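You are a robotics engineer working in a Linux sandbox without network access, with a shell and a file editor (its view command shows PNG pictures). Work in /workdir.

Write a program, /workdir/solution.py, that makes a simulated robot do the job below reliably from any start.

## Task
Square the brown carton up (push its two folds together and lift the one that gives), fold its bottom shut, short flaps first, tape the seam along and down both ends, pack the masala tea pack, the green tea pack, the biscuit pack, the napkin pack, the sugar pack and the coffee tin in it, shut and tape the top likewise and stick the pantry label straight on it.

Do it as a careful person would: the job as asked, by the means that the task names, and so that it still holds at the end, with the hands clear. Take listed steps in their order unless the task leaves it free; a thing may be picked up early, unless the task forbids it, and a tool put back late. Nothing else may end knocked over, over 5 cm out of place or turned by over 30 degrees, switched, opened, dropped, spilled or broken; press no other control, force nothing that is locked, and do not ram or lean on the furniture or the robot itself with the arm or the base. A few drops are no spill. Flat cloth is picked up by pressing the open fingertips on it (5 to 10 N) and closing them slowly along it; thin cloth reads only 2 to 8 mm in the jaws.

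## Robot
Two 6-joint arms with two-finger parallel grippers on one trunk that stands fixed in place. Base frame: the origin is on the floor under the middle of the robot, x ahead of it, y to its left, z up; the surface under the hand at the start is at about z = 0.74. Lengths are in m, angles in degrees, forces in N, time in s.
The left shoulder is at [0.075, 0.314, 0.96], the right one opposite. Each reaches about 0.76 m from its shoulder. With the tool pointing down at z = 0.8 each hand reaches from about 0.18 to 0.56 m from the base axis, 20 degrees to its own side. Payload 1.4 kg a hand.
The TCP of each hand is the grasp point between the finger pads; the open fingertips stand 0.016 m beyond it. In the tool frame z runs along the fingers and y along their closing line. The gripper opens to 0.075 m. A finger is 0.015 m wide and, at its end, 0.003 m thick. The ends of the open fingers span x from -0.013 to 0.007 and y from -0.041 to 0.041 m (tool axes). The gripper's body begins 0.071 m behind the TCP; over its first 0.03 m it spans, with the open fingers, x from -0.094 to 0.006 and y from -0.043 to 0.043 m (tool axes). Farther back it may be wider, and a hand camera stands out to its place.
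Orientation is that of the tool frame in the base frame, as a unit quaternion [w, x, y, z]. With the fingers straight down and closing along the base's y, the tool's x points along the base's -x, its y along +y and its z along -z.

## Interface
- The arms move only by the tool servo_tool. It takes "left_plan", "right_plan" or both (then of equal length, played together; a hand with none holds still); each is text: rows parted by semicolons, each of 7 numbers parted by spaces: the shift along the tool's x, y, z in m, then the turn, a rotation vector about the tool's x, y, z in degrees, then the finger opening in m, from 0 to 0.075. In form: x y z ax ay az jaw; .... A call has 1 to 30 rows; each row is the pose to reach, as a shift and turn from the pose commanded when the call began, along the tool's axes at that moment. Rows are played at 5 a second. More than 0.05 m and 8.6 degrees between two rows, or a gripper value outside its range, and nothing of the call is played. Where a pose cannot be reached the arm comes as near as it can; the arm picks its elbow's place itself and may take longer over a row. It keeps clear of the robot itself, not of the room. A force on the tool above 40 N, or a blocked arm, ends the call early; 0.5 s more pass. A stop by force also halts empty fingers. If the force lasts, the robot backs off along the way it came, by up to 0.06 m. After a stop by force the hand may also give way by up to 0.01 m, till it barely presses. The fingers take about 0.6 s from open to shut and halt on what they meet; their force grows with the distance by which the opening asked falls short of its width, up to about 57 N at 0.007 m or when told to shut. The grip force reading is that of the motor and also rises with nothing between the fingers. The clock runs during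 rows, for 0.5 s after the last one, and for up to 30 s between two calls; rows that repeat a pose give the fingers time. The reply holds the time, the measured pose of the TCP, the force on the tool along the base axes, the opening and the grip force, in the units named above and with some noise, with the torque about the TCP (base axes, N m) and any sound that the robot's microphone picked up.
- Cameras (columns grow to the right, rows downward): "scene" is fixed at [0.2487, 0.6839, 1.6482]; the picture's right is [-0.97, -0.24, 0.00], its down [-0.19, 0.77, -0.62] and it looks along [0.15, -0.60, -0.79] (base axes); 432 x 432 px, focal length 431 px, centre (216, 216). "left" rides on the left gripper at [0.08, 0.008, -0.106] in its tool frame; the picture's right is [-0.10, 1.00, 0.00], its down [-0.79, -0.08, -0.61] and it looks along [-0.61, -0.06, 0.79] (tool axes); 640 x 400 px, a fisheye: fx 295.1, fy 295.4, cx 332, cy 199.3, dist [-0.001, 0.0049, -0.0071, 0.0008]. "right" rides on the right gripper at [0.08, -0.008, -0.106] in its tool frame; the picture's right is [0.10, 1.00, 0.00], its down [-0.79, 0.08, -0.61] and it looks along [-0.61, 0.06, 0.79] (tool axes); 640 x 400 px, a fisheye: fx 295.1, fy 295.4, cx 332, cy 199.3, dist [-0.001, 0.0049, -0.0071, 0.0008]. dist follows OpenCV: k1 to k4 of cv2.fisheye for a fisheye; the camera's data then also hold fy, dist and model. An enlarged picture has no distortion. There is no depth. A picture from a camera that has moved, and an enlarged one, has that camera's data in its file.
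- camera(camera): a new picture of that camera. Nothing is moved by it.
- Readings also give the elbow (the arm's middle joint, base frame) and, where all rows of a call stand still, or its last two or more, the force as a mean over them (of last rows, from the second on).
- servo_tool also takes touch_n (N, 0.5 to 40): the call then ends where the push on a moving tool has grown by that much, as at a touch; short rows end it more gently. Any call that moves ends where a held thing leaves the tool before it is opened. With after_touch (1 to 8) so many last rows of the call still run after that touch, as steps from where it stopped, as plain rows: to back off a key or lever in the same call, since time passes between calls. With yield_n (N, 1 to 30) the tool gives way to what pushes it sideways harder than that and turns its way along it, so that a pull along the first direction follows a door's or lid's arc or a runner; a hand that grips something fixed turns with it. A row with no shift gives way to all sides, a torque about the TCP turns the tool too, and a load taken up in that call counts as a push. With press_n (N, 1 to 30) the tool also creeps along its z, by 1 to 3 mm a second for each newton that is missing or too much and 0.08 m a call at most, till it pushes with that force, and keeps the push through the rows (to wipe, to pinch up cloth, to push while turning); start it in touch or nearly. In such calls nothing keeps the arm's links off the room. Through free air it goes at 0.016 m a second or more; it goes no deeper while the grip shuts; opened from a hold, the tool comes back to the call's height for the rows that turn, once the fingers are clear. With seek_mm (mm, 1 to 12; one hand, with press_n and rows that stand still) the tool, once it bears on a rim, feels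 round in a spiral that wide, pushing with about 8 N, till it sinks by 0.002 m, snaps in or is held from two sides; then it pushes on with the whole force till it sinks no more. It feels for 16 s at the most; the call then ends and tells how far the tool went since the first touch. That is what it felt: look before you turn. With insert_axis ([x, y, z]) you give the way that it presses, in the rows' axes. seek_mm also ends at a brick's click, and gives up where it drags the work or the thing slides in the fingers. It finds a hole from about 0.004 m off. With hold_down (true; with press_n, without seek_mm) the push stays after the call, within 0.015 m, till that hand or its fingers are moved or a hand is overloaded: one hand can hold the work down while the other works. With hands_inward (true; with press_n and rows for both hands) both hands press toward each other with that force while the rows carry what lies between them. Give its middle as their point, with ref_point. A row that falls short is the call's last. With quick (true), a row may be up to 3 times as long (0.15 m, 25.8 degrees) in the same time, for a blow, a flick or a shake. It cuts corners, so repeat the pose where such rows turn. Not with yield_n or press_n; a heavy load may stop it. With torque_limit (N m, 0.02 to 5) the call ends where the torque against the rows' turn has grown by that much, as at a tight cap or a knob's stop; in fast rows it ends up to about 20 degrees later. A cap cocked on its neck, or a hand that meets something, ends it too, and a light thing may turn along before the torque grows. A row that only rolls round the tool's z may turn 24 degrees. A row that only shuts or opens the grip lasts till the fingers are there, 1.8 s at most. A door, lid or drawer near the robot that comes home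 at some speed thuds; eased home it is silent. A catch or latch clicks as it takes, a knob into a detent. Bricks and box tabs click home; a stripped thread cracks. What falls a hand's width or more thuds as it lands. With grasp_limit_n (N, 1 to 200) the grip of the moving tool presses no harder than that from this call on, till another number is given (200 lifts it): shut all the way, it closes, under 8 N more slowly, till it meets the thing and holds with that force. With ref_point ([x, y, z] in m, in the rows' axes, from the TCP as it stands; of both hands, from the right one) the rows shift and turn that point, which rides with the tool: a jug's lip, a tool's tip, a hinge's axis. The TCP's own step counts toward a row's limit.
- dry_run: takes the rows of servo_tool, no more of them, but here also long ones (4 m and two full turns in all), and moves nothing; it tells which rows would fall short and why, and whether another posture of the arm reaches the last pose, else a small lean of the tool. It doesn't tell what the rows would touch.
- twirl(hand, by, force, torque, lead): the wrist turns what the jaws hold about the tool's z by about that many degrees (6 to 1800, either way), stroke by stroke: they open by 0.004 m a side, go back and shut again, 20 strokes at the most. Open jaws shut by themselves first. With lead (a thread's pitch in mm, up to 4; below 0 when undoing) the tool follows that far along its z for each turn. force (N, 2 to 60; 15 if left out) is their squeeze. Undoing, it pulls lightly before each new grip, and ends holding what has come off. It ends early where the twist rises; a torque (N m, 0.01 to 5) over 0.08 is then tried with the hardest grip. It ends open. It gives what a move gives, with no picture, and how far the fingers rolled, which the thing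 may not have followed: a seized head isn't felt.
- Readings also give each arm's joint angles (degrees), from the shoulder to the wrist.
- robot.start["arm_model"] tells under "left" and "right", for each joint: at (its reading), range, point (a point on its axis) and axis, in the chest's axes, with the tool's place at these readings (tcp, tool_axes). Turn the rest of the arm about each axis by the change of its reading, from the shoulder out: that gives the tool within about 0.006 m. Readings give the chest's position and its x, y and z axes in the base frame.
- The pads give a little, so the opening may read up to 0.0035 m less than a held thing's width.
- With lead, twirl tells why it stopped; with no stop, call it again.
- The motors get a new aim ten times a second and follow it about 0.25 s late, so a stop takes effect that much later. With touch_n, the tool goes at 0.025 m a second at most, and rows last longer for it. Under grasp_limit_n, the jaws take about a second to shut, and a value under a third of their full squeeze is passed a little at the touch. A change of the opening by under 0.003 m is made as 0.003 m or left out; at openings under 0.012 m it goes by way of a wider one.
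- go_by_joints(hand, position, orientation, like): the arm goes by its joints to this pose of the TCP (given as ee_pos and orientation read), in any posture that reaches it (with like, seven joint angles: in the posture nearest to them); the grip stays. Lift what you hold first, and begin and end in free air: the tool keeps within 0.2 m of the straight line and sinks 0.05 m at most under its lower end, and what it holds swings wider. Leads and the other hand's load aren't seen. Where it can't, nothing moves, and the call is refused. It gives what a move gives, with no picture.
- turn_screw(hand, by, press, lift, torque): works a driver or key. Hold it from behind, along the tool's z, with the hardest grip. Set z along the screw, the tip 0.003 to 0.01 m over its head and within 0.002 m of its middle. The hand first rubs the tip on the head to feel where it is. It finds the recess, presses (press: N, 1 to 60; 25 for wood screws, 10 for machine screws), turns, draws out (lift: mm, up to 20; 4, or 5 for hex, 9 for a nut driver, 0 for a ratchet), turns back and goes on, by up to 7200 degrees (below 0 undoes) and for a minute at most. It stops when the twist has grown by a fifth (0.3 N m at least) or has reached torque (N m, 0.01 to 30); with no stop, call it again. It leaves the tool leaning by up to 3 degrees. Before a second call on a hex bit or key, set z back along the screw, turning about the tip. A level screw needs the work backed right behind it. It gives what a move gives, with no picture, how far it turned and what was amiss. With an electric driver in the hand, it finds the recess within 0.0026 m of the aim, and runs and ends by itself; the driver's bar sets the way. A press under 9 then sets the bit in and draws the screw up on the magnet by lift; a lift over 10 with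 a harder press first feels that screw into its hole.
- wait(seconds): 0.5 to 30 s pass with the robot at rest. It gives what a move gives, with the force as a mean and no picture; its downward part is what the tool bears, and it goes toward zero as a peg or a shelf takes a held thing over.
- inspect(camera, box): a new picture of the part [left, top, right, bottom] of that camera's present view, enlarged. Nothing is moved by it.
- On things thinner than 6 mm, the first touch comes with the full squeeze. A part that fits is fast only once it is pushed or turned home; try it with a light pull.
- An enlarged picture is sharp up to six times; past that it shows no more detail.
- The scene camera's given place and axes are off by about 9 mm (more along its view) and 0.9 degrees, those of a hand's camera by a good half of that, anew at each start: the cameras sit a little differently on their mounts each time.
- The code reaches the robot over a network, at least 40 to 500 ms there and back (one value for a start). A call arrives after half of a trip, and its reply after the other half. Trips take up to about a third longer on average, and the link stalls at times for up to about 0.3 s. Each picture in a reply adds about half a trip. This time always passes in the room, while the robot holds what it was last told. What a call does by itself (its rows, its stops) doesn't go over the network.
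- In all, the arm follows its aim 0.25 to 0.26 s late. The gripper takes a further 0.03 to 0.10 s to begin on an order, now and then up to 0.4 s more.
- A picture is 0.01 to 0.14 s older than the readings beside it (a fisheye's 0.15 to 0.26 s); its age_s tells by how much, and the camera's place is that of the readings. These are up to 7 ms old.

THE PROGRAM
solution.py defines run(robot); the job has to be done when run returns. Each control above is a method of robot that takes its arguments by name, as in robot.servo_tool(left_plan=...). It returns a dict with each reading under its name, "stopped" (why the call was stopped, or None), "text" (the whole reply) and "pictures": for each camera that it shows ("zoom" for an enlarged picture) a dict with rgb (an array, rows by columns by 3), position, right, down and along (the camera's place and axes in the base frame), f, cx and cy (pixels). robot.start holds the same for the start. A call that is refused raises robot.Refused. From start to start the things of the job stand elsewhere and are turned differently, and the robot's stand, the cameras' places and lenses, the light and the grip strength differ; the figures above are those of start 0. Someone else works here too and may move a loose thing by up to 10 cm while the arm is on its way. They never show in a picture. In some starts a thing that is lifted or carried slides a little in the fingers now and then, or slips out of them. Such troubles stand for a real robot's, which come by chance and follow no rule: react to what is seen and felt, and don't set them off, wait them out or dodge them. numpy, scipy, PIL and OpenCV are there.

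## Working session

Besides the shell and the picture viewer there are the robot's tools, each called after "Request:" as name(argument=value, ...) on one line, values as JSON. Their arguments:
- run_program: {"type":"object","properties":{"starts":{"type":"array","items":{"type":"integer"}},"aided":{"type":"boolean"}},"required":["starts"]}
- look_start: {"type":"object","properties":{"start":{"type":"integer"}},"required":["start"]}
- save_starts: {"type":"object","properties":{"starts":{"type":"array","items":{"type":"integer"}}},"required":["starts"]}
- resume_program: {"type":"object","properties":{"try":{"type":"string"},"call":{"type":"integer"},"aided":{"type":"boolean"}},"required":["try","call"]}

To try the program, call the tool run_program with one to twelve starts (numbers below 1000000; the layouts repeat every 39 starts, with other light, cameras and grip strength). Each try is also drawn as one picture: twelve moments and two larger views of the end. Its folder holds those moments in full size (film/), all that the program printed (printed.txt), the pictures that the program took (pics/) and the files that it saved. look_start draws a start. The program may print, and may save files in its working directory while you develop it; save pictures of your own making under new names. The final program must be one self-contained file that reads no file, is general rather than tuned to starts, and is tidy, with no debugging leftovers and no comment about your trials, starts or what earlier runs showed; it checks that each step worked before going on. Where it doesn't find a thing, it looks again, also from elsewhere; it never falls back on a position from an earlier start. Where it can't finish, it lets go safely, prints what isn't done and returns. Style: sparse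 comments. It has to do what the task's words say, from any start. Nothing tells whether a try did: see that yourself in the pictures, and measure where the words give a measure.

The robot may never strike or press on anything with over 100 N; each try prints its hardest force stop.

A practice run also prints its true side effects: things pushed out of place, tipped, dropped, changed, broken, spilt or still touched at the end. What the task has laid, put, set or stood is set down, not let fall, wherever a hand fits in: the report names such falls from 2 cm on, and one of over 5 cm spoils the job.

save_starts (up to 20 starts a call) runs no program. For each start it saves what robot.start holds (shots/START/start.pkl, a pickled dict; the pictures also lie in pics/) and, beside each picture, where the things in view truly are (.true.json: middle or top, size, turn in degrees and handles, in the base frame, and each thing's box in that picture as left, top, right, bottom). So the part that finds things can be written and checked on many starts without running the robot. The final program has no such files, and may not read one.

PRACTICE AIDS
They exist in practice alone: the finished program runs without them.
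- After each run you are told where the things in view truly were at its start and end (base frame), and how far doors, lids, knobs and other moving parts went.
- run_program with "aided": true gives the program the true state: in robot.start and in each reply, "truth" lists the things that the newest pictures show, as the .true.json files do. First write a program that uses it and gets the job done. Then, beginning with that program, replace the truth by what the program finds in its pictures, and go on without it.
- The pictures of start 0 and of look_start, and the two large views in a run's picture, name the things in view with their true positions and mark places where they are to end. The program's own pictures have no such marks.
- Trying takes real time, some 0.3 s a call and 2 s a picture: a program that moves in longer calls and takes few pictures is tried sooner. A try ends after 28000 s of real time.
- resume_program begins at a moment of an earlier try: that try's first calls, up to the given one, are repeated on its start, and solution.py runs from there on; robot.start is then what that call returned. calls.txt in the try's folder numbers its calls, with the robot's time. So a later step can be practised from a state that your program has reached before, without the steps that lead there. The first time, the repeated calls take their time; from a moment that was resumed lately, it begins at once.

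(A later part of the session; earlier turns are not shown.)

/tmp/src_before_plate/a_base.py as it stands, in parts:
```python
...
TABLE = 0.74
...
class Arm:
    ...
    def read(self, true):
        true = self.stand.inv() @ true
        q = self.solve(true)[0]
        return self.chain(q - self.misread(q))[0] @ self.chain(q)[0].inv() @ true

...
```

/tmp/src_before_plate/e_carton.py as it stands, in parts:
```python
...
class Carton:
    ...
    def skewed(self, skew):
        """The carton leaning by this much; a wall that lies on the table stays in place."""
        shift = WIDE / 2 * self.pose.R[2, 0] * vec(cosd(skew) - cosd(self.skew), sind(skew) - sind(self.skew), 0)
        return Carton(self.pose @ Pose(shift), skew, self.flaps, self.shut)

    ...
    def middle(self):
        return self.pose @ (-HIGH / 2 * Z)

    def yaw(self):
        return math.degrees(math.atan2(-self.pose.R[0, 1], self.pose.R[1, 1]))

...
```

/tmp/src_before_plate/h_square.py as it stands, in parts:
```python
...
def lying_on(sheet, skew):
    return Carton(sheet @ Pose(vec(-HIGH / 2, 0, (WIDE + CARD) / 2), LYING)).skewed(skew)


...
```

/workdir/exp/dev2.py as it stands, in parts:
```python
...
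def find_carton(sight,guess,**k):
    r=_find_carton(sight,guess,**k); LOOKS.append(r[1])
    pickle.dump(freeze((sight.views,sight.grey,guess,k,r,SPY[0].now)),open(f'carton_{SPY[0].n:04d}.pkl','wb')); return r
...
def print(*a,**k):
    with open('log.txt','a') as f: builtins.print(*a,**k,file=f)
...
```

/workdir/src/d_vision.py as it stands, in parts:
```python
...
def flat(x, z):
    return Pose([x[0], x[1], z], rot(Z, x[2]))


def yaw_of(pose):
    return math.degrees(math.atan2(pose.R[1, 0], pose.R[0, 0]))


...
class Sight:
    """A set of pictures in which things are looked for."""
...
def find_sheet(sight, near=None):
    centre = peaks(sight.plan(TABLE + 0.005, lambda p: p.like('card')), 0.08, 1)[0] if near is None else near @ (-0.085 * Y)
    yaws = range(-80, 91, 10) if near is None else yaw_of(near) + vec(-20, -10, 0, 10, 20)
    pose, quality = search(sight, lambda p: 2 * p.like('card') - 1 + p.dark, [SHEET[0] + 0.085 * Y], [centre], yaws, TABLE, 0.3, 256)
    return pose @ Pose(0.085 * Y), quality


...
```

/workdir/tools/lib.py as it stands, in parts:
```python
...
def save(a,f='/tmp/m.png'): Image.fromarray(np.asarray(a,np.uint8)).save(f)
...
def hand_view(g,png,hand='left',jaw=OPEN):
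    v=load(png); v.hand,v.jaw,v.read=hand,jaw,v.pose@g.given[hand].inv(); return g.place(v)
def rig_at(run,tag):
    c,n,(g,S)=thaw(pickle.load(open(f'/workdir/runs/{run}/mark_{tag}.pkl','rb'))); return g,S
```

```bash
cd /workdir && python3 -c "
from PIL import Image
import glob
names=['231_left','232_right','252_left','253_right','274_left','275_right','295_left','296_right','317_left','318_right','338_left','339_right']
W=Image.new('RGB',(640*3,400*4))
for i,n in enumerate(names):
    W.paste(Image.open(f'runs/115_start195/pics/{n}.png'),((i%3)*640,(i//3)*400))
W.save('/tmp/m.png')
"; cat src/e_carton.py | head -220; cat tools/lib.py
```

```text
LONG, WIDE, HIGH, FLAP, CARD = 0.2535, 0.1735, 0.101, 0.085, 0.0035
SIDES = ('near', 'far', 'left', 'right')
LYING = rot(Y, -90)
SEAM = np.linspace((0, -0.115, 2 * CARD), (0, 0.1, 2 * CARD), 40)


class Carton:
    """Its frame is at the middle of the rim that is up or faces the robot: z out of that end, y along the long walls."""

    def __init__(self, pose, skew=0.0, flaps=None, shut=False):
        self.pose, self.skew, self.shut = pose, skew, shut
        self.flaps = dict.fromkeys(SIDES, 0.0) | (flaps or {})
        self.depth = HIGH + (0.002 if shut else FLAP)

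    def at(self, pose):
        return Carton(pose, self.skew, self.flaps, self.shut)

    def moved(self, dx, dy, turn):
        return self.at(Pose(self.pose.p + (dx, dy, 0), rot(Z, turn) @ self.pose.R))

    def skewed(self, skew):
        """The carton leaning by this much; a wall that lies on the table stays in place."""
        shift = WIDE / 2 * self.pose.R[2, 0] * vec(cosd(skew) - cosd(self.skew), sind(skew) - sind(self.skew), 0)
        return Carton(self.pose @ Pose(shift), skew, self.flaps, self.shut)

    def renamed(self):
        """The same carton, with its sides named anew after it was turned half round."""
        flaps = {side: self.flaps[SIDES[k ^ 1]] for k, side in enumerate(SIDES)}
        return Carton(self.pose @ Pose(0 * Z, rot(Z, 180)), self.skew, flaps, self.shut)

    def lying(self):
        return self.pose.R[2, 2] < 0.5

    def middle(self):
        return self.pose @ (-HIGH / 2 * Z)

    def yaw(self):
        return math.degrees(math.atan2(-self.pose.R[0, 1], self.pose.R[1, 1]))

    def hinge(self, side):
        """The middle of a wall's rim, the outward direction and half the wall's length."""
        x, y, z = self.pose.R.T
        across = cosd(self.skew) * x + sind(self.skew) * y
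        s = 1 if side in ('far', 'left') else -1
        if side in ('near', 'far'):
            return self.pose.p + s * WIDE / 2 * across, s * x, LONG / 2
        return self.pose.p + s * LONG / 2 * y, s * cross(z, across), WIDE / 2

    def boxes(self, but=None):
        boxes, z = [], self.pose.R[:, 2]
        for side in SIDES:
            middle, out, half = self.hinge(side)
            boxes.append((Pose(middle - self.depth / 2 * z, frame(z, x=out)), vec(0.002, half, self.depth / 2)))
            up = cosd(self.flaps[side]) * z - sind(self.flaps[side]) * out
            if side != but:
                boxes.append((Pose(middle + FLAP / 2 * up, frame(up, y=cross(z, out))), vec(0.002, half, FLAP / 2)))
        return boxes

    def outline(self):
        """The convex parts that make up what is seen of it."""
        parts, rim, z = [], [], self.pose.R[:, 2]
        for side in SIDES:
            middle, out, half = self.hinge(side)
            ends = middle + CARD / 2 * out + np.outer((1, -1), cross(z, out)) * half
            parts.append(np.vstack([ends, ends + FLAP * (cosd(self.flaps[side]) * z - sind(self.flaps[side]) * out)]))
            rim += [ends, ends - self.depth * z]
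        return parts + [np.vstack(rim)]


def find_carton(sight, guess, skews=None, flaps=()):
    """Fits the carton's outline, and with it its skew (from any of these) and the angles of these flaps."""
    def carton(x):
        c = guess.skewed(x[3]).moved(*x[:3])
        c.flaps.update(zip(flaps, x[4:]))
        return c

    def evidence(p):
        card = p.like('card', 'orange') if guess.flaps['near'] > 80 or guess.shut else p.like('card')
        return 2 * card - 1 + p.dark * (1 - card)

    patches = sight.patches(guess.middle(), 0.25, 288, 6)
    rest = vec(*[guess.flaps[side] for side in flaps])
    shifts = ((0, 0), (0.04, 0), (-0.04, 0), (0, 0.04), (0, -0.04))
    fit = Fit(patches, evidence, lambda x: carton(x).outline(),
              [(*d, turn, skew, *rest) for d in shifts for turn in (0, -12, 12) for skew in skews or [guess.skew]],
              [0.01, 0.01, 4, 4 * bool(skews)] + [10] * len(flaps), lambda x: 1e-7 * np.sum((x[4:] - rest) ** 2))
    return carton(fit.x), fit.quality


def taped(sight, carton, line, normal):
    """The share of the points along a face's middle where it is more orange than to either side."""
    points = carton.pose @ (line + vec(-0.056, -0.048, -0.011, -0.008, 0.008, 0.011, 0.048, 0.056)[:, None, None] * X)
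    shares = []
    for view in sight.views:
        patch = Patch(view, sight.grey[view.hand], points=points)
        blue, free = patch.tint[..., 1], patch.free[2:6].all(0)
        beside = np.percentile(blue[[0, 1, 6, 7]][patch.free[[0, 1, 6, 7]]], 30) if patch.free.mean() > 0.7 else -np.inf
        if unit(view.pose.p - points.mean((0, 1))) @ normal > 0.25 and free.mean() > 0.7:
            shares.append((blue[2:6].mean(0) < beside - 0.11)[free].mean())
    return max(shares, default=0.0)
import glob,json,sys,pickle,os
from PIL import Image
src=''.join(open(f).read() for f in sorted(glob.glob('/workdir/src/*.py')))+open('/workdir/exp/dev.py').read()+open('/workdir/exp/dev2.py').read()
exec(compile(src,'lib','exec'))
def load(png):
    d=json.load(open(png[:-4]+'.json')); d['rgb']=np.array(Image.open(png).convert('RGB')); return View(d)
def save(a,f='/tmp/m.png'): Image.fromarray(np.asarray(a,np.uint8)).save(f)
def lastrun(): return sorted(glob.glob('/workdir/runs/*'))[-1]
def truths(s):
    T={}
    for c in ['scene','right','left']:
        for t in json.load(open(f'/workdir/shots/{s}/pics/000_{c}.true.json'))['things']: T[t['name']]=t
    return T
def start(s): return pickle.load(open(f'/workdir/shots/{s}/start.pkl','rb'))
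S0=start(0)
ARM={h:Arm(S0['arm_model'][h],np.array(S0['chest position'])) for h in HANDS}
ITEMS=['masala tea pack','green tea pack','biscuit pack','napkin pack','sugar pack','coffee tin']
def carton0(s):
    T=truths(s)
    if 'brown carton' in T: c=T['brown carton']; return Pose([*c['centre'][:2],TABLE],rot(Z,c['yaw']+90))
    for n,off in (('left wall',(0,.04)),('back wall',(0,-.17))):
        t=T.get('brown carton '+n)
        if t:
            R=rot(Z,math.degrees(math.atan2(-t['axis'][1],-t['axis'][0]))); return Pose(vec(*t['centre'][:2],TABLE)-R@vec(*off,0),R)
def surveyed(run):
    """offline rig, calibrated views, seen points, truth"""
    S,pics,T=pickle.load(open(f'/workdir/runs/{run}/survey.pkl','rb'))
    class Rb: start=S
    g=_Rig(Rb); views=[]
    for h,p,jaw in pics[:14]:
        v=View(p); v.hand,v.jaw,v.read=h,jaw,v.pose@g.given[h].inv(); views.append(g.place(v))
    f=f'/workdir/runs/{run}/calib.pkl'
    if os.path.exists(f):
        z,m,pts=pickle.load(open(f,'rb'))
        for h in HANDS: g.arm[h].zero=z[h]; g.mount[h]=Pose(*m[h])
        for v in views: g.place(v)
    else:
        pts=calibrate(g,views); pickle.dump(({h:g.arm[h].zero for h in HANDS},{h:(g.mount[h].p,g.mount[h].R) for h in HANDS},pts),open(f,'wb'))
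    return g,views,pts,T
def boxlines(im,v,P,half,col=(255,0,255),k=1):
    c=np.array(list(itertools.product((-1,1),repeat=3)))*half
    for i,j in itertools.combinations(range(8),2):
        if (c[i]!=c[j]).sum()==1: cv2.polylines(im,[np.round((v.project(P@np.linspace(c[i],c[j],8))+.5)*k*8-4).astype(np.int32)],False,col,1,cv2.LINE_AA,3)
def grid(ims,cols):
    ims=list(ims)+[0*ims[0]]*(-len(ims)%cols); return np.vstack([np.hstack(ims[k:k+cols]) for k in range(0,len(ims),cols)])
import builtins; print=builtins.print
np.set_printoptions(suppress=True,linewidth=200,precision=3)
BaseRig=_Rig
def stocked(run):
    """offline rig, calibrated views, points, truth from either kind of survey"""
    f=f'/workdir/runs/{run}/stocked.pkl'
    if os.path.exists(f): return thaw(pickle.load(open(f,'rb')))
    if os.path.exists(f'/workdir/runs/{run}/stock.pkl'):
        g,views,touches,T=thaw(pickle.load(open(f'/workdir/runs/{run}/stock.pkl','rb'))); pts=calibrate(g,views,touches)
    else:
        g,views,pts,T=surveyed(run); g.grey={h:table_colour([v for v in views if v.hand==h]) for h in HANDS}
    pickle.dump(freeze((g,views,pts,T)),open(f,'wb')); return g,views,pts,T
def hand_view(g,png,hand='left',jaw=OPEN):
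    v=load(png); v.hand,v.jaw,v.read=hand,jaw,v.pose@g.given[hand].inv(); return g.place(v)
def rig_at(run,tag):
    c,n,(g,S)=thaw(pickle.load(open(f'/workdir/runs/{run}/mark_{tag}.pkl','rb'))); return g,S
```

View /tmp/m.png

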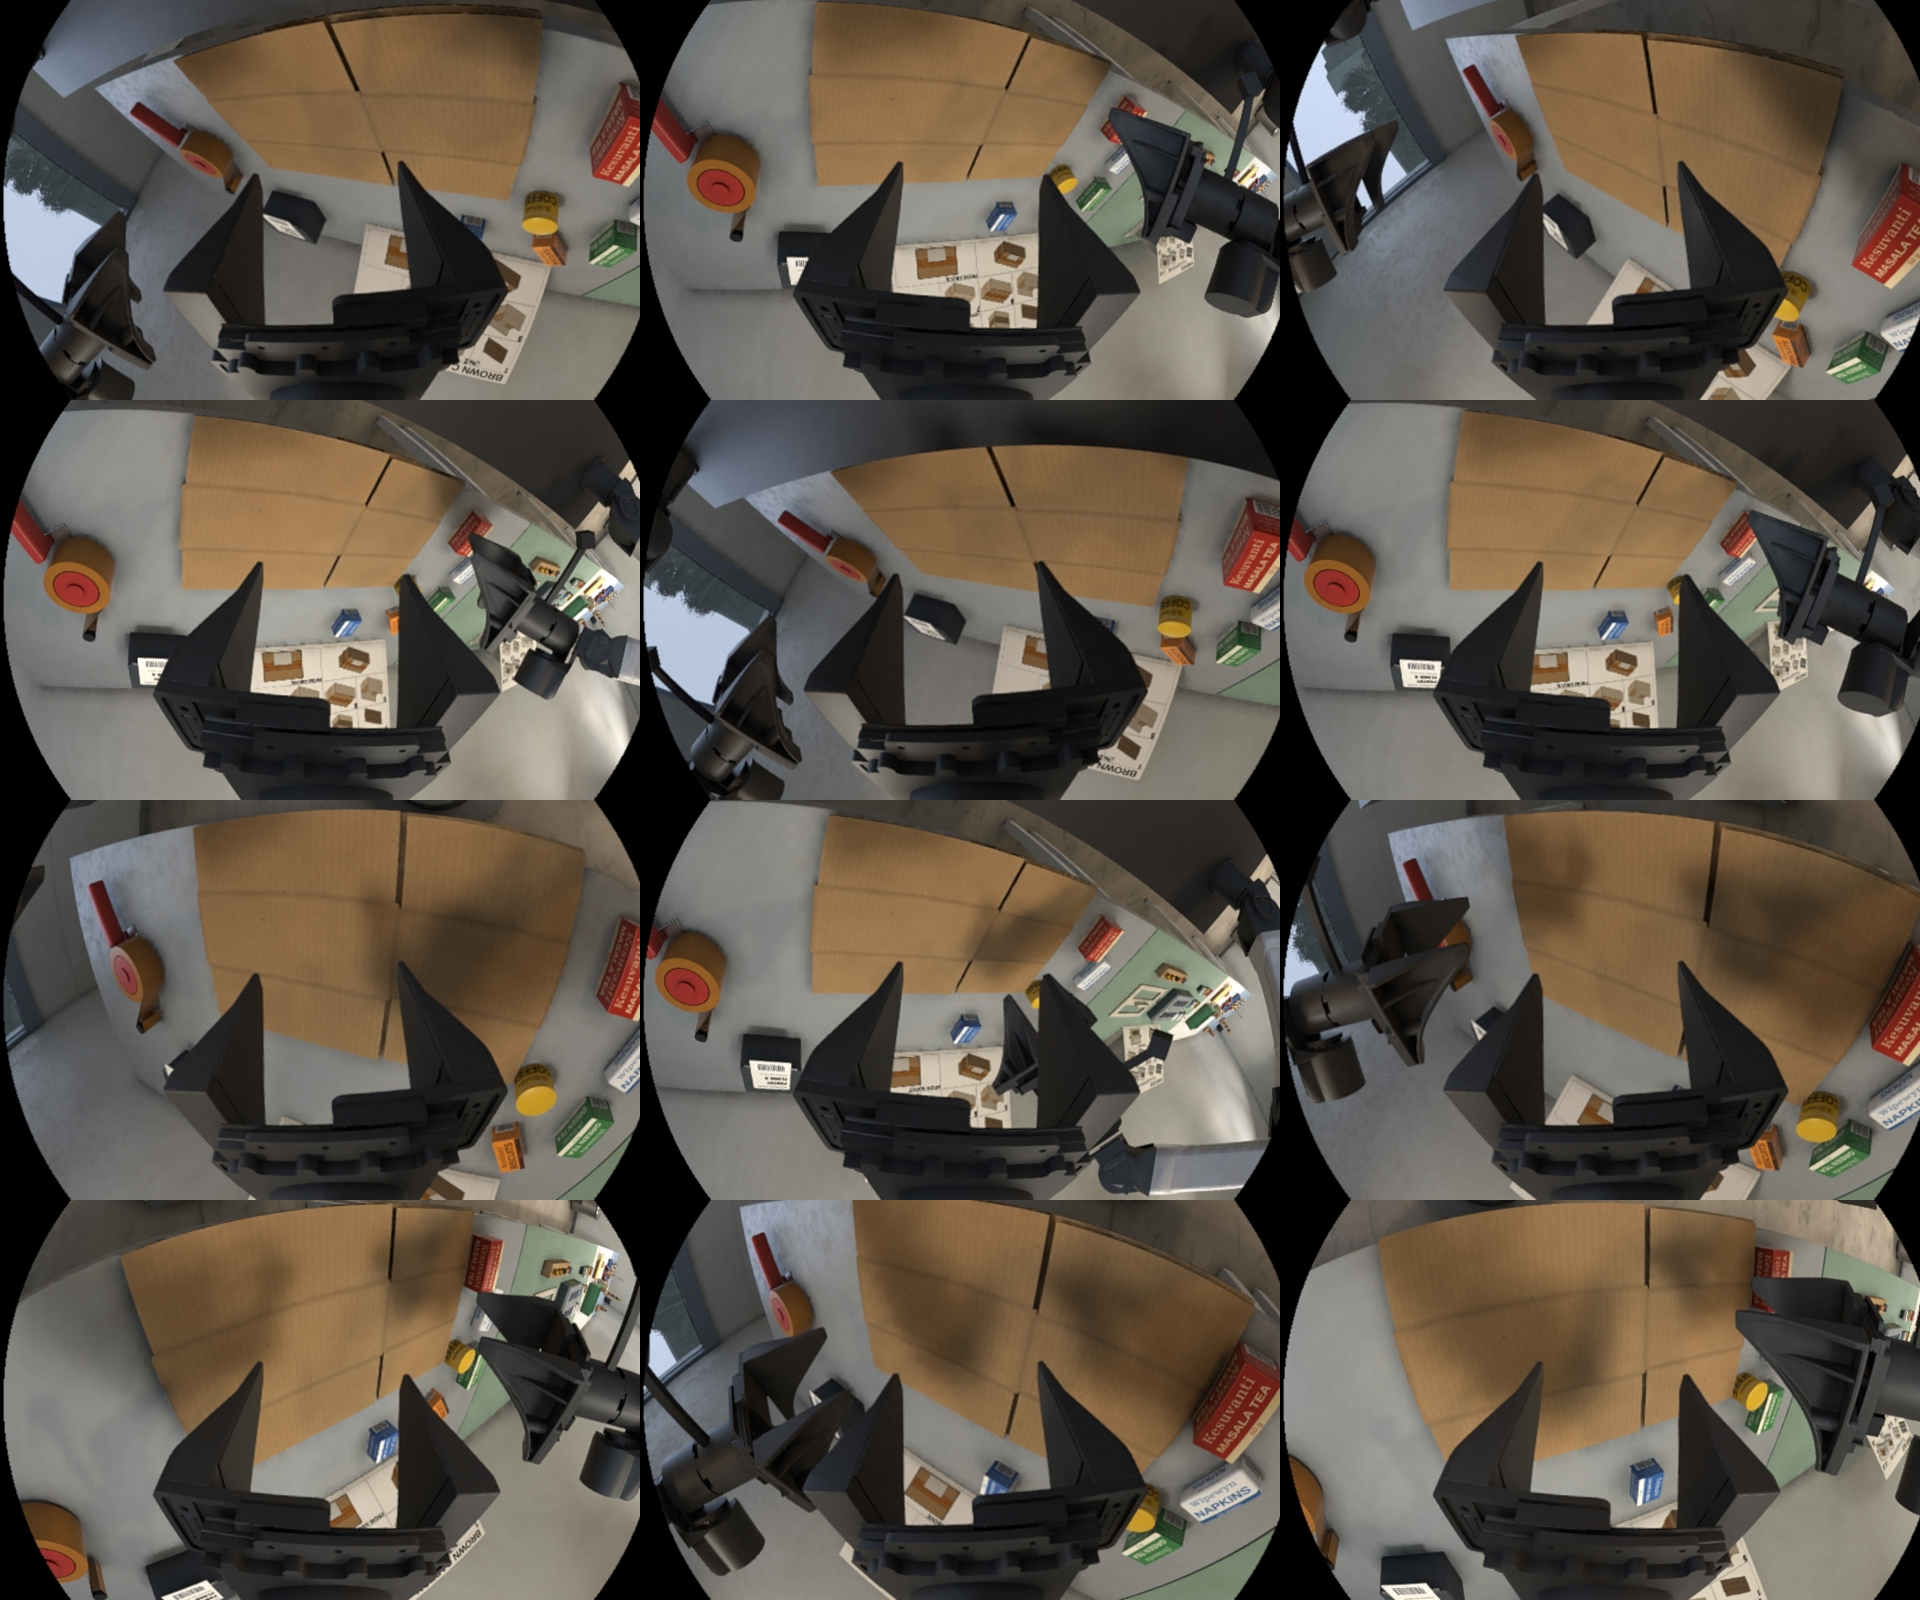

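```bash
cd /workdir && ls runs/116_start195; cat runs/116_start195/marks.txt; tail -40 runs/116_start195/log.txt | cut -c1-260; cat > /tmp/t.py <<'E'
exec(open('/workdir/tools/lib.py').read())
g,S=rig_at('116_start195','room')
print(S.sheet.p,yaw_of(S.sheet))
names=['231_left','232_right','252_left','253_right','274_left','275_right','295_left','296_right','317_left','318_right','338_left','339_right']
P=S.sheet
for a,b in zip(names[::2],names[1::2]):
    vs=[hand_view(g,f'runs/115_start195/pics/{a}.png','left'),hand_view(g,f'runs/115_start195/pics/{b}.png','right')]
    si=Sight(g,vs)
    P,q=find_sheet(si,P)
    c,qq=find_carton(si,lying_on(P,-85),skews=(0,-15,-35,-55,-70,-85))
    sh=flat((*c.skewed(0).middle()[:2], c.yaw()), TABLE)
    print(a,P.p,round(yaw_of(P),1),round(q,2),'| carton',round(c.skew,1),sh.p,round(yaw_of(sh),1),round(qq,2))
E
python3 /tmp/t.py; cat exp/dev.py | head -120
```

```text
calls.txt
carton_0252.pkl
film
film.png
log.txt
mark_room.pkl
mark_square.pkl
mark_stock.pkl
marks.txt
pics
printed.txt
solution.py
stock.pkl
trace.txt
stock 101 163.9 0.3097 0.4573 1.0141 0.3021 -0.4517 1.0116
room 225 377.5 0.3079 0.4591 1.0067 0.3012 -0.4509 1.005
square 253 460.4 0.1821 0.1293 1.0501 0.2486 -0.1088 0.9733
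label [6, 9] -0.4 | gun [11, 6] 0.6 | sheet [5, -3] 2.1 | mas [2, 2] 0.4 | gre [-3, 8] -0.1 | bis [-1, 6] 1.8 | cof [1, 5] 0.0 | sug [0, 7] -0.0 | nap [-1, 3] 3.1
[stock call 101 t=164 real 87]
label [6, 9] -0.4 | gun [11, 6] 0.6 | sheet [5, -3] 2.1 | mas [2, 2] 0.4 | gre [-3, 8] -0.1 | bis [-1, 6] 1.8 | cof [1, 5] 0.0 | sug [0, 7] -0.0 | nap [-1, 3] 3.1
t189 c117 undisturbed True 
t194 c119 see_good mas True err [0, 0] 0.9 
t204 c124 pick mas left (0, 0.0, 0) True w 0.0448 inhand [-2, 1, 12] believed [-3, 0, 12] 
t212 c129 put mas True [0.31, 0.26, 0.76] err [-3, 4] 1.0 
t215 c131 see_good cof True err [-1, 4] 0.0 
t231 c139 pick cof left (0, 0.0, 0) False w 0.0752 inhand [-50, -68, 80] believed None 
t232 c141 see_good cof False err [1, 4] 0.0 
t232 c141 pick cof left (0, 0.0, 0) False w 0.0752 inhand [-50, -68, 91] believed None 
t238 c145 see_sheet [0.369, -0.037] 16 err [5, -3] 1.0 
t271 c166 see_sheet [0.361, 0.043] 1 err [1, 0] 2.1 
t278 c169 see_good cof True err [1, 5] 0.0 
t290 c177 pick cof left (0, 0.0, 0) True w 0.0488 inhand [3, 3, 16] believed [-3, 0, 17] 
t298 c183 put cof True [0.56, 0.16, 0.76] err [2, 5] 0.0 
t304 c185 see_good sug True err [3, 11] 2.3 
t323 c195 see_good sug True err [6, 9] 3.8 
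t323 c195 drag sug left err [1, 8] -3.0 
t325 c197 see_good sug True err [9, 15] 5.0 
t335 c202 pick sug left (20, 0.0, 0) True w 0.0416 inhand [-14, -7, 12] believed [-7, 0, 9] 
t346 c207 put sug True [0.49, 0.23, 0.757] err [-1, 7] 3.0 
label [6, 9] -0.4 | gun [11, 6] 0.6 | sheet [1, 0] 2.1 | mas [-3, 4] 1.0 | gre [-3, 8] -0.1 | bis [-1, 6] 1.8 | cof [2, 5] 0.0 | sug [-1, 7] 3.0 | nap [-1, 3] 3.1
t375 c224 undisturbed True 
[room call 225 t=378 real 193]
t384 c229 see_sheet [0.359, 0.041] 1 err [-1, -2] 2.0 
  poked l F[-1, 4, 6] w0.0 r F[0, -8, -1] w0.0752 M [0.359, -0.033, 0.748] rv [0, 0, -1] th 2  
  55 [-2.09802020e-04 -2.14178547e-01  1.34008673e-01] -0.108 l F[0, 3, 7] w0.0 r F[-3, -7, 3] w0.0752 M [0.36, -0.001, 0.809] rv [0, 0, 0] th 50  
  104 l F[-1, 2, 4] w0.0 r F[0, -1, 12] w0.0744 M [0.36, 0.07, 0.828] rv [1, 0, -1] th 106  
  135 l F[-1, -1, 0] w0.0 r F[-3, -5, 8] w0.0748 M [0.36, 0.084, 0.804] rv [0, 0, 0] th 135  
  held l F[0, -1, 0] w0.0 r F[-2, -4, 10] w0.0748 M [0.36, 0.085, 0.804] rv [0, 0, 0] th 135  
t458 c252 see_carton q0.94 at [0.363, 0.032, 0.828] yaw -0.9 err [2, 2, 0] -0.3 skew 1.4/3.4 [0, 0, 0, 0]  
[square call 253 t=460 real 237]
[0.361 0.043 0.74 ] 1.4675471043224406


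# ---- dev
import pickle,os,glob
_Rig=Rig
def truth(r):
    t = r.get('truth') or []
    if isinstance(t, dict): t = t.get('things', t)
    return {x['name']: x for x in t}
def gun_truth(T):
    t=T['red tape gun']; R=rot(Z,t['yaw'])
    return Pose(np.array(t['centre'])+R@vec(0.037,0.0095,0),R)
def gun_full(g,T):
    t=T['red tape gun']; c,h=np.array(t['centre']),np.array(t['handles'][0])
    gy=g.pose('right').R[:,1]
    d=c-h
    gy=gy*np.sign(gy@d) if abs(gy@d)>0.006 else gy
    e=unit(d); n=unit(gy-e*(e@gy)); a=math.atan2(0.0175,0.093)
    gx=e*math.cos(a)-n*math.sin(a); gy=e*math.sin(a)+n*math.cos(a)
    R=np.column_stack([gx,gy,np.cross(gx,gy)])
    return Pose(c+R@vec(0.037,0.0095,0),R)
def start_no(): return int(os.getcwd().split('start')[-1])
def theta(T):
    for n in ('left','right'):
        if f'brown carton {n} wall' in T: return T[f'brown carton {n} wall']['now']
    return 180-T['brown carton back wall']['now']
def wall_frames(th):
    t=0.00175; c,s=math.cos(math.radians(th)),math.sin(math.radians(th))
    e=vec(0,-c,s); n=vec(0,s,c); a=vec(0,-0.125,t); b=vec(0,0.125,t)
    return dict(front=(vec(0,0,0),Z,None), right=(a+0.085*e-t*n,n,a), left=(b+0.085*e+t*n,-n,b+0.17*e), back=(vec(0,0,t)+0.17*e+t*Z,-Z,a+0.17*e))
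def carton_pose(T):
    """(pose of the front wall's centre, theta) from whatever parts are seen"""
    def fit(th):
        W=wall_frames(th); A,B=[],[]
        for n,t in T.items():
            w=n.split()[2:]
            if not n.startswith('brown carton') or w==['inside']: continue
            if not w: A.append(0*Z); B.append(t['centre']); continue
            c,nn,pv=W[w[0]]
            if w[1]=='wall': A+=[c,pv]; B+=[t['centre'],t['pivot']]; continue
            d=X if w[1]=='top' else -X; a=math.radians(t['now']); p=c+0.0505*d
            A+=[p,p+0.0425*(math.cos(a)*d+math.sin(a)*nn)]; B+=[t['pivot'],t['centre']]
        A,B=np.array(A),np.array(B); R=Rotation.align_vectors(B-B.mean(0),A-A.mean(0))[0].as_matrix()
        P=Pose(B.mean(0)-R@A.mean(0),R); return P,np.abs(P@A-B).max()
    try: th=theta(T)
    except KeyError: th=min(np.arange(60,110,1.0),key=lambda a:fit(a)[1])
    return fit(th)[0],th
def carton_mid(T):
    P,th=carton_pose(T); W=wall_frames(th); return Pose(P@((W['left'][0]+W['right'][0])/2),P.R),th
def flaps(T):
    return ' '.join(''.join(w[0] for w in n.split()[2:4])+f"={t['now']:.0f}" for n,t in sorted(T.items()) if n.endswith('flap') and abs(t['now'])>1.5)
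def cstate(T):
    try: M,th=carton_mid(T)
    except Exception as e: return 'unseen'
    return f"M {np.round(M.p,3).tolist()} rv {np.round(np.degrees(rotvec(M.R))).astype(int).tolist()} th {th:.0f} {flaps(T)}"Traceback (most recent call last):
  File "/tmp/t.py", line 10, in <module>
    c,qq=find_carton(si,lying_on(P,-85),skews=(0,-15,-35,-55,-70,-85))
         ~~~~~~~~~~~^^^^^^^^^^^^^^^^^^^^^^^^^^^^^^^^^^^^^^^^^^^^^^^^^^
  File "lib", line 2910, in find_carton
IndexError: list index out of range
```

```bash
cd /workdir && grep -n "find_carton\|find_sheet" exp/dev.py exp/dev2.py | head; grep -n "def find_sheet" -A28 src/d_vision.py; grep -n "^SHEET" -B1 -A3 src/*.py; cat runs/116_start195/trace.txt | sed -n 228,255p | cut -c1-330; grep -n "def against" -A14 src/*.py;  grep -n "def fingertip_on" -A16 src/*.py; grep -n "def pressed_along" -A16 src/*.py; grep -n "def braced" -A14 src/*.py
```

```text
exp/dev2.py:67:_find_carton=find_carton
exp/dev2.py:68:def find_carton(sight,guess,**k):
exp/dev2.py:69:    r=_find_carton(sight,guess,**k); LOOKS.append(r[1])
265:def find_sheet(sight, near=None):
266-    centre = peaks(sight.plan(TABLE + 0.005, lambda p: p.like('card')), 0.08, 1)[0] if near is None else near @ (-0.085 * Y)
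267-    yaws = range(-80, 91, 10) if near is None else yaw_of(near) + vec(-20, -10, 0, 10, 20)
268-    pose, quality = search(sight, lambda p: 2 * p.like('card') - 1 + p.dark, [SHEET[0] + 0.085 * Y], [centre], yaws, TABLE, 0.3, 256)
269-    return pose @ Pose(0.085 * Y), quality
270-
271-
272-def find_label(sight, near=None):
273-    if near is None:
274-        dark = cv2.GaussianBlur(sight.plan(LABEL_HEIGHT, lambda p: p.dark), (0, 0), 9)
275-        plan = sight.plan(LABEL_HEIGHT, lambda p: p.white) * dark * (TABLETOP[..., 0] > 0.4) * (TABLETOP[..., 1] < 0)
276-    places = peaks(plan, 0.025, 2) if near is None else [near]
277-    return search(sight, lambda p: 2 * np.clip(p.light / 0.3 + 0.5, 0, 1) - 1, [LABEL], places, range(-80, 91, 10), LABEL_HEIGHT, 0.085, 128, 0.008)
src/d_vision.py-195-GUN_RESTS = [np.eye(3), rot(X, 180), rot(Y, -20.7) @ rot(X, -90), rot(Y, -6) @ rot(X, 90)]
src/d_vision.py:196:SHEET_TOP = 0.011
src/d_vision.py:197:SHEET = [block((-0.1355, -0.2965, 0), (0.1355, 0.1265, SHEET_TOP))]
src/d_vision.py-198-LABEL, FEEDER = block((-0.057, -0.038, 0), (0.057, 0.038, 0)), block((-0.034, -0.059, -0.075), (0.086, 0.059, 0))
src/d_vision.py-199-
src/d_vision.py-200-
src/a_base.py:217:def against(point, normal, R):
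src/a_base.py-218-    """The pose in which the shut fingertips touch a face at this point."""
src/a_base.py-219-    return Pose(point - R @ TIP - normal * ((FINGERS[:6] - TIP) @ R.T @ normal).min(), R)
src/a_base.py-220-
src/a_base.py-221-
src/a_base.py-222-@functools.lru_cache
src/a_base.py-223-def hand_shape(jaw):
src/a_base.py-224-    """Balls (x, y, z, radius) in the tool frame: fingers, rails, motor and camera."""
src/a_base.py-225-    fingers = finger_points(jaw)
src/a_base.py-226-    rails = [(x, y, -0.075, 0.016) for x in (-0.085, -0.06, -0.035, -0.009) for y in (-0.034, 0, 0.034)]
src/a_base.py-227-    motor = [(-0.044, 0, z, 0.032) for z in (-0.11, -0.14, -0.17, -0.195)]
src/a_base.py-228-    camera = [(0.02, 0, -0.115, 0.012), (0.05, 0, -0.125, 0.012), (0.085, 0, -0.12, 0.022)]
src/a_base.py-229-    return np.vstack([np.c_[fingers, np.zeros(len(fingers))], rails, motor, camera])
src/a_base.py-230-
src/a_base.py-231-
src/g_goods.py:202:def fingertip_on(rig, hand, points, boxes):
src/g_goods.py-203-    """The hand's axes for pressing its shut fingertips down on all of these points."""
src/g_goods.py-204-    for tilt, roll in itertools.product((20, 30, 40, 50, 57, 64, 10, -15, -30), (0, 60, -60, 90, -90, 30, -30)):
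src/g_goods.py-205-        R = leaned(heading(rig.arm[hand], points[0]), tilt, roll)
src/g_goods.py-206-        if all(rig.clearance(hand, against(p, Z, R), boxes, tips=False) > 0.008 for p in (points[0] + 0.035 * Z, points[0], points[-1])):
src/g_goods.py-207-            return R
src/g_goods.py-208-    return None
src/g_goods.py-209-
src/g_goods.py-210-
src/g_goods.py-211-def pressed_along(rig, hand, path, press, pull):
src/g_goods.py-212-    """Commands under which the fingertips press down and then pull along a path."""
src/g_goods.py-213-    way = unit(path[-1].p - path[0].p)
src/g_goods.py-214-    return [rig.arm[hand].braced(p, [(p @ TIP, press * Z - (k > 0) * pull * way)]) for k, p in enumerate(path)]
src/g_goods.py-215-
src/g_goods.py-216-
src/g_goods.py-217-def plan_drag(rig, scene, name):
src/g_goods.py-218-    """The hand, its axes and the goal with which a good is drawn to where it is easier to take."""
src/g_goods.py:211:def pressed_along(rig, hand, path, press, pull):
src/g_goods.py-212-    """Commands under which the fingertips press down and then pull along a path."""
src/g_goods.py-213-    way = unit(path[-1].p - path[0].p)
src/g_goods.py-214-    return [rig.arm[hand].braced(p, [(p @ TIP, press * Z - (k > 0) * pull * way)]) for k, p in enumerate(path)]
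src/g_goods.py-215-
src/g_goods.py-216-
src/g_goods.py-217-def plan_drag(rig, scene, name):
src/g_goods.py-218-    """The hand, its axes and the goal with which a good is drawn to where it is easier to take."""
src/g_goods.py-219-    start, boxes, size = scene.goods[name], scene.boxes(name), GOODS[name][1]
src/g_goods.py-220-    outline = np.c_[CORNERS * (size / 2 - 0.012) * (1, 1, 0), np.full(8, 0.012)]
src/g_goods.py-221-    outline = np.vstack([outline[::2], outline[::2] * (0, 1, 1, 1)])
src/g_goods.py-222-
src/g_goods.py-223-    def room(pose):
src/g_goods.py-224-        return gap(np.c_[pose @ outline[:, :3] - (size[2] / 2 - 0.003) * Z, outline[:, 3]], boxes)
src/g_goods.py-225-
src/g_goods.py-226-    options = []
src/g_goods.py-227-    for hand, heading in itertools.product(HANDS, range(0, 360, 15)):
src/a_base.py:197:    def braced(self, pose, loads):
src/a_base.py-198-        """The command under which the soft joints rest at this pose with these (point, force) loads on the hand."""
src/a_base.py-199-        q = self.solve(pose)[0]
src/a_base.py-200-        reached, J = self.forward(q)
src/a_base.py-201-        torque = sum(J.T @ np.r_[f, cross(p - pose.p, f)] for p, f in loads)
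src/a_base.py-202-        bend = torque / self.STIFFNESS
src/a_base.py-203-        bend *= min(1.0, 0.08 / (np.linalg.norm(J[:3] @ bend) + 1e-9))
src/a_base.py-204-        return self.chain(q - np.degrees(bend))[0] @ reached.inv() @ pose
src/a_base.py-205-
src/a_base.py-206-
src/a_base.py-207-def finger_points(jaw):
src/a_base.py-208-    rows = [(0.016, -0.013, 0.003), (0.004, -0.022, 0.004), (-0.008, -0.033, 0.006), (-0.021, -0.045, 0.009),
src/a_base.py-209-            (-0.035, -0.060, 0.014), (-0.053, -0.100, 0.024)]
src/a_base.py-210-    return np.array([(x, s * (jaw / 2 + t * w), z) for z, back, t in rows for s in (1, -1)
src/a_base.py-211-                     for x, w in ((0.007, 1), ((0.007 + back) / 2, 1), (back, 0.4 if z < 0.01 else 1))])
```

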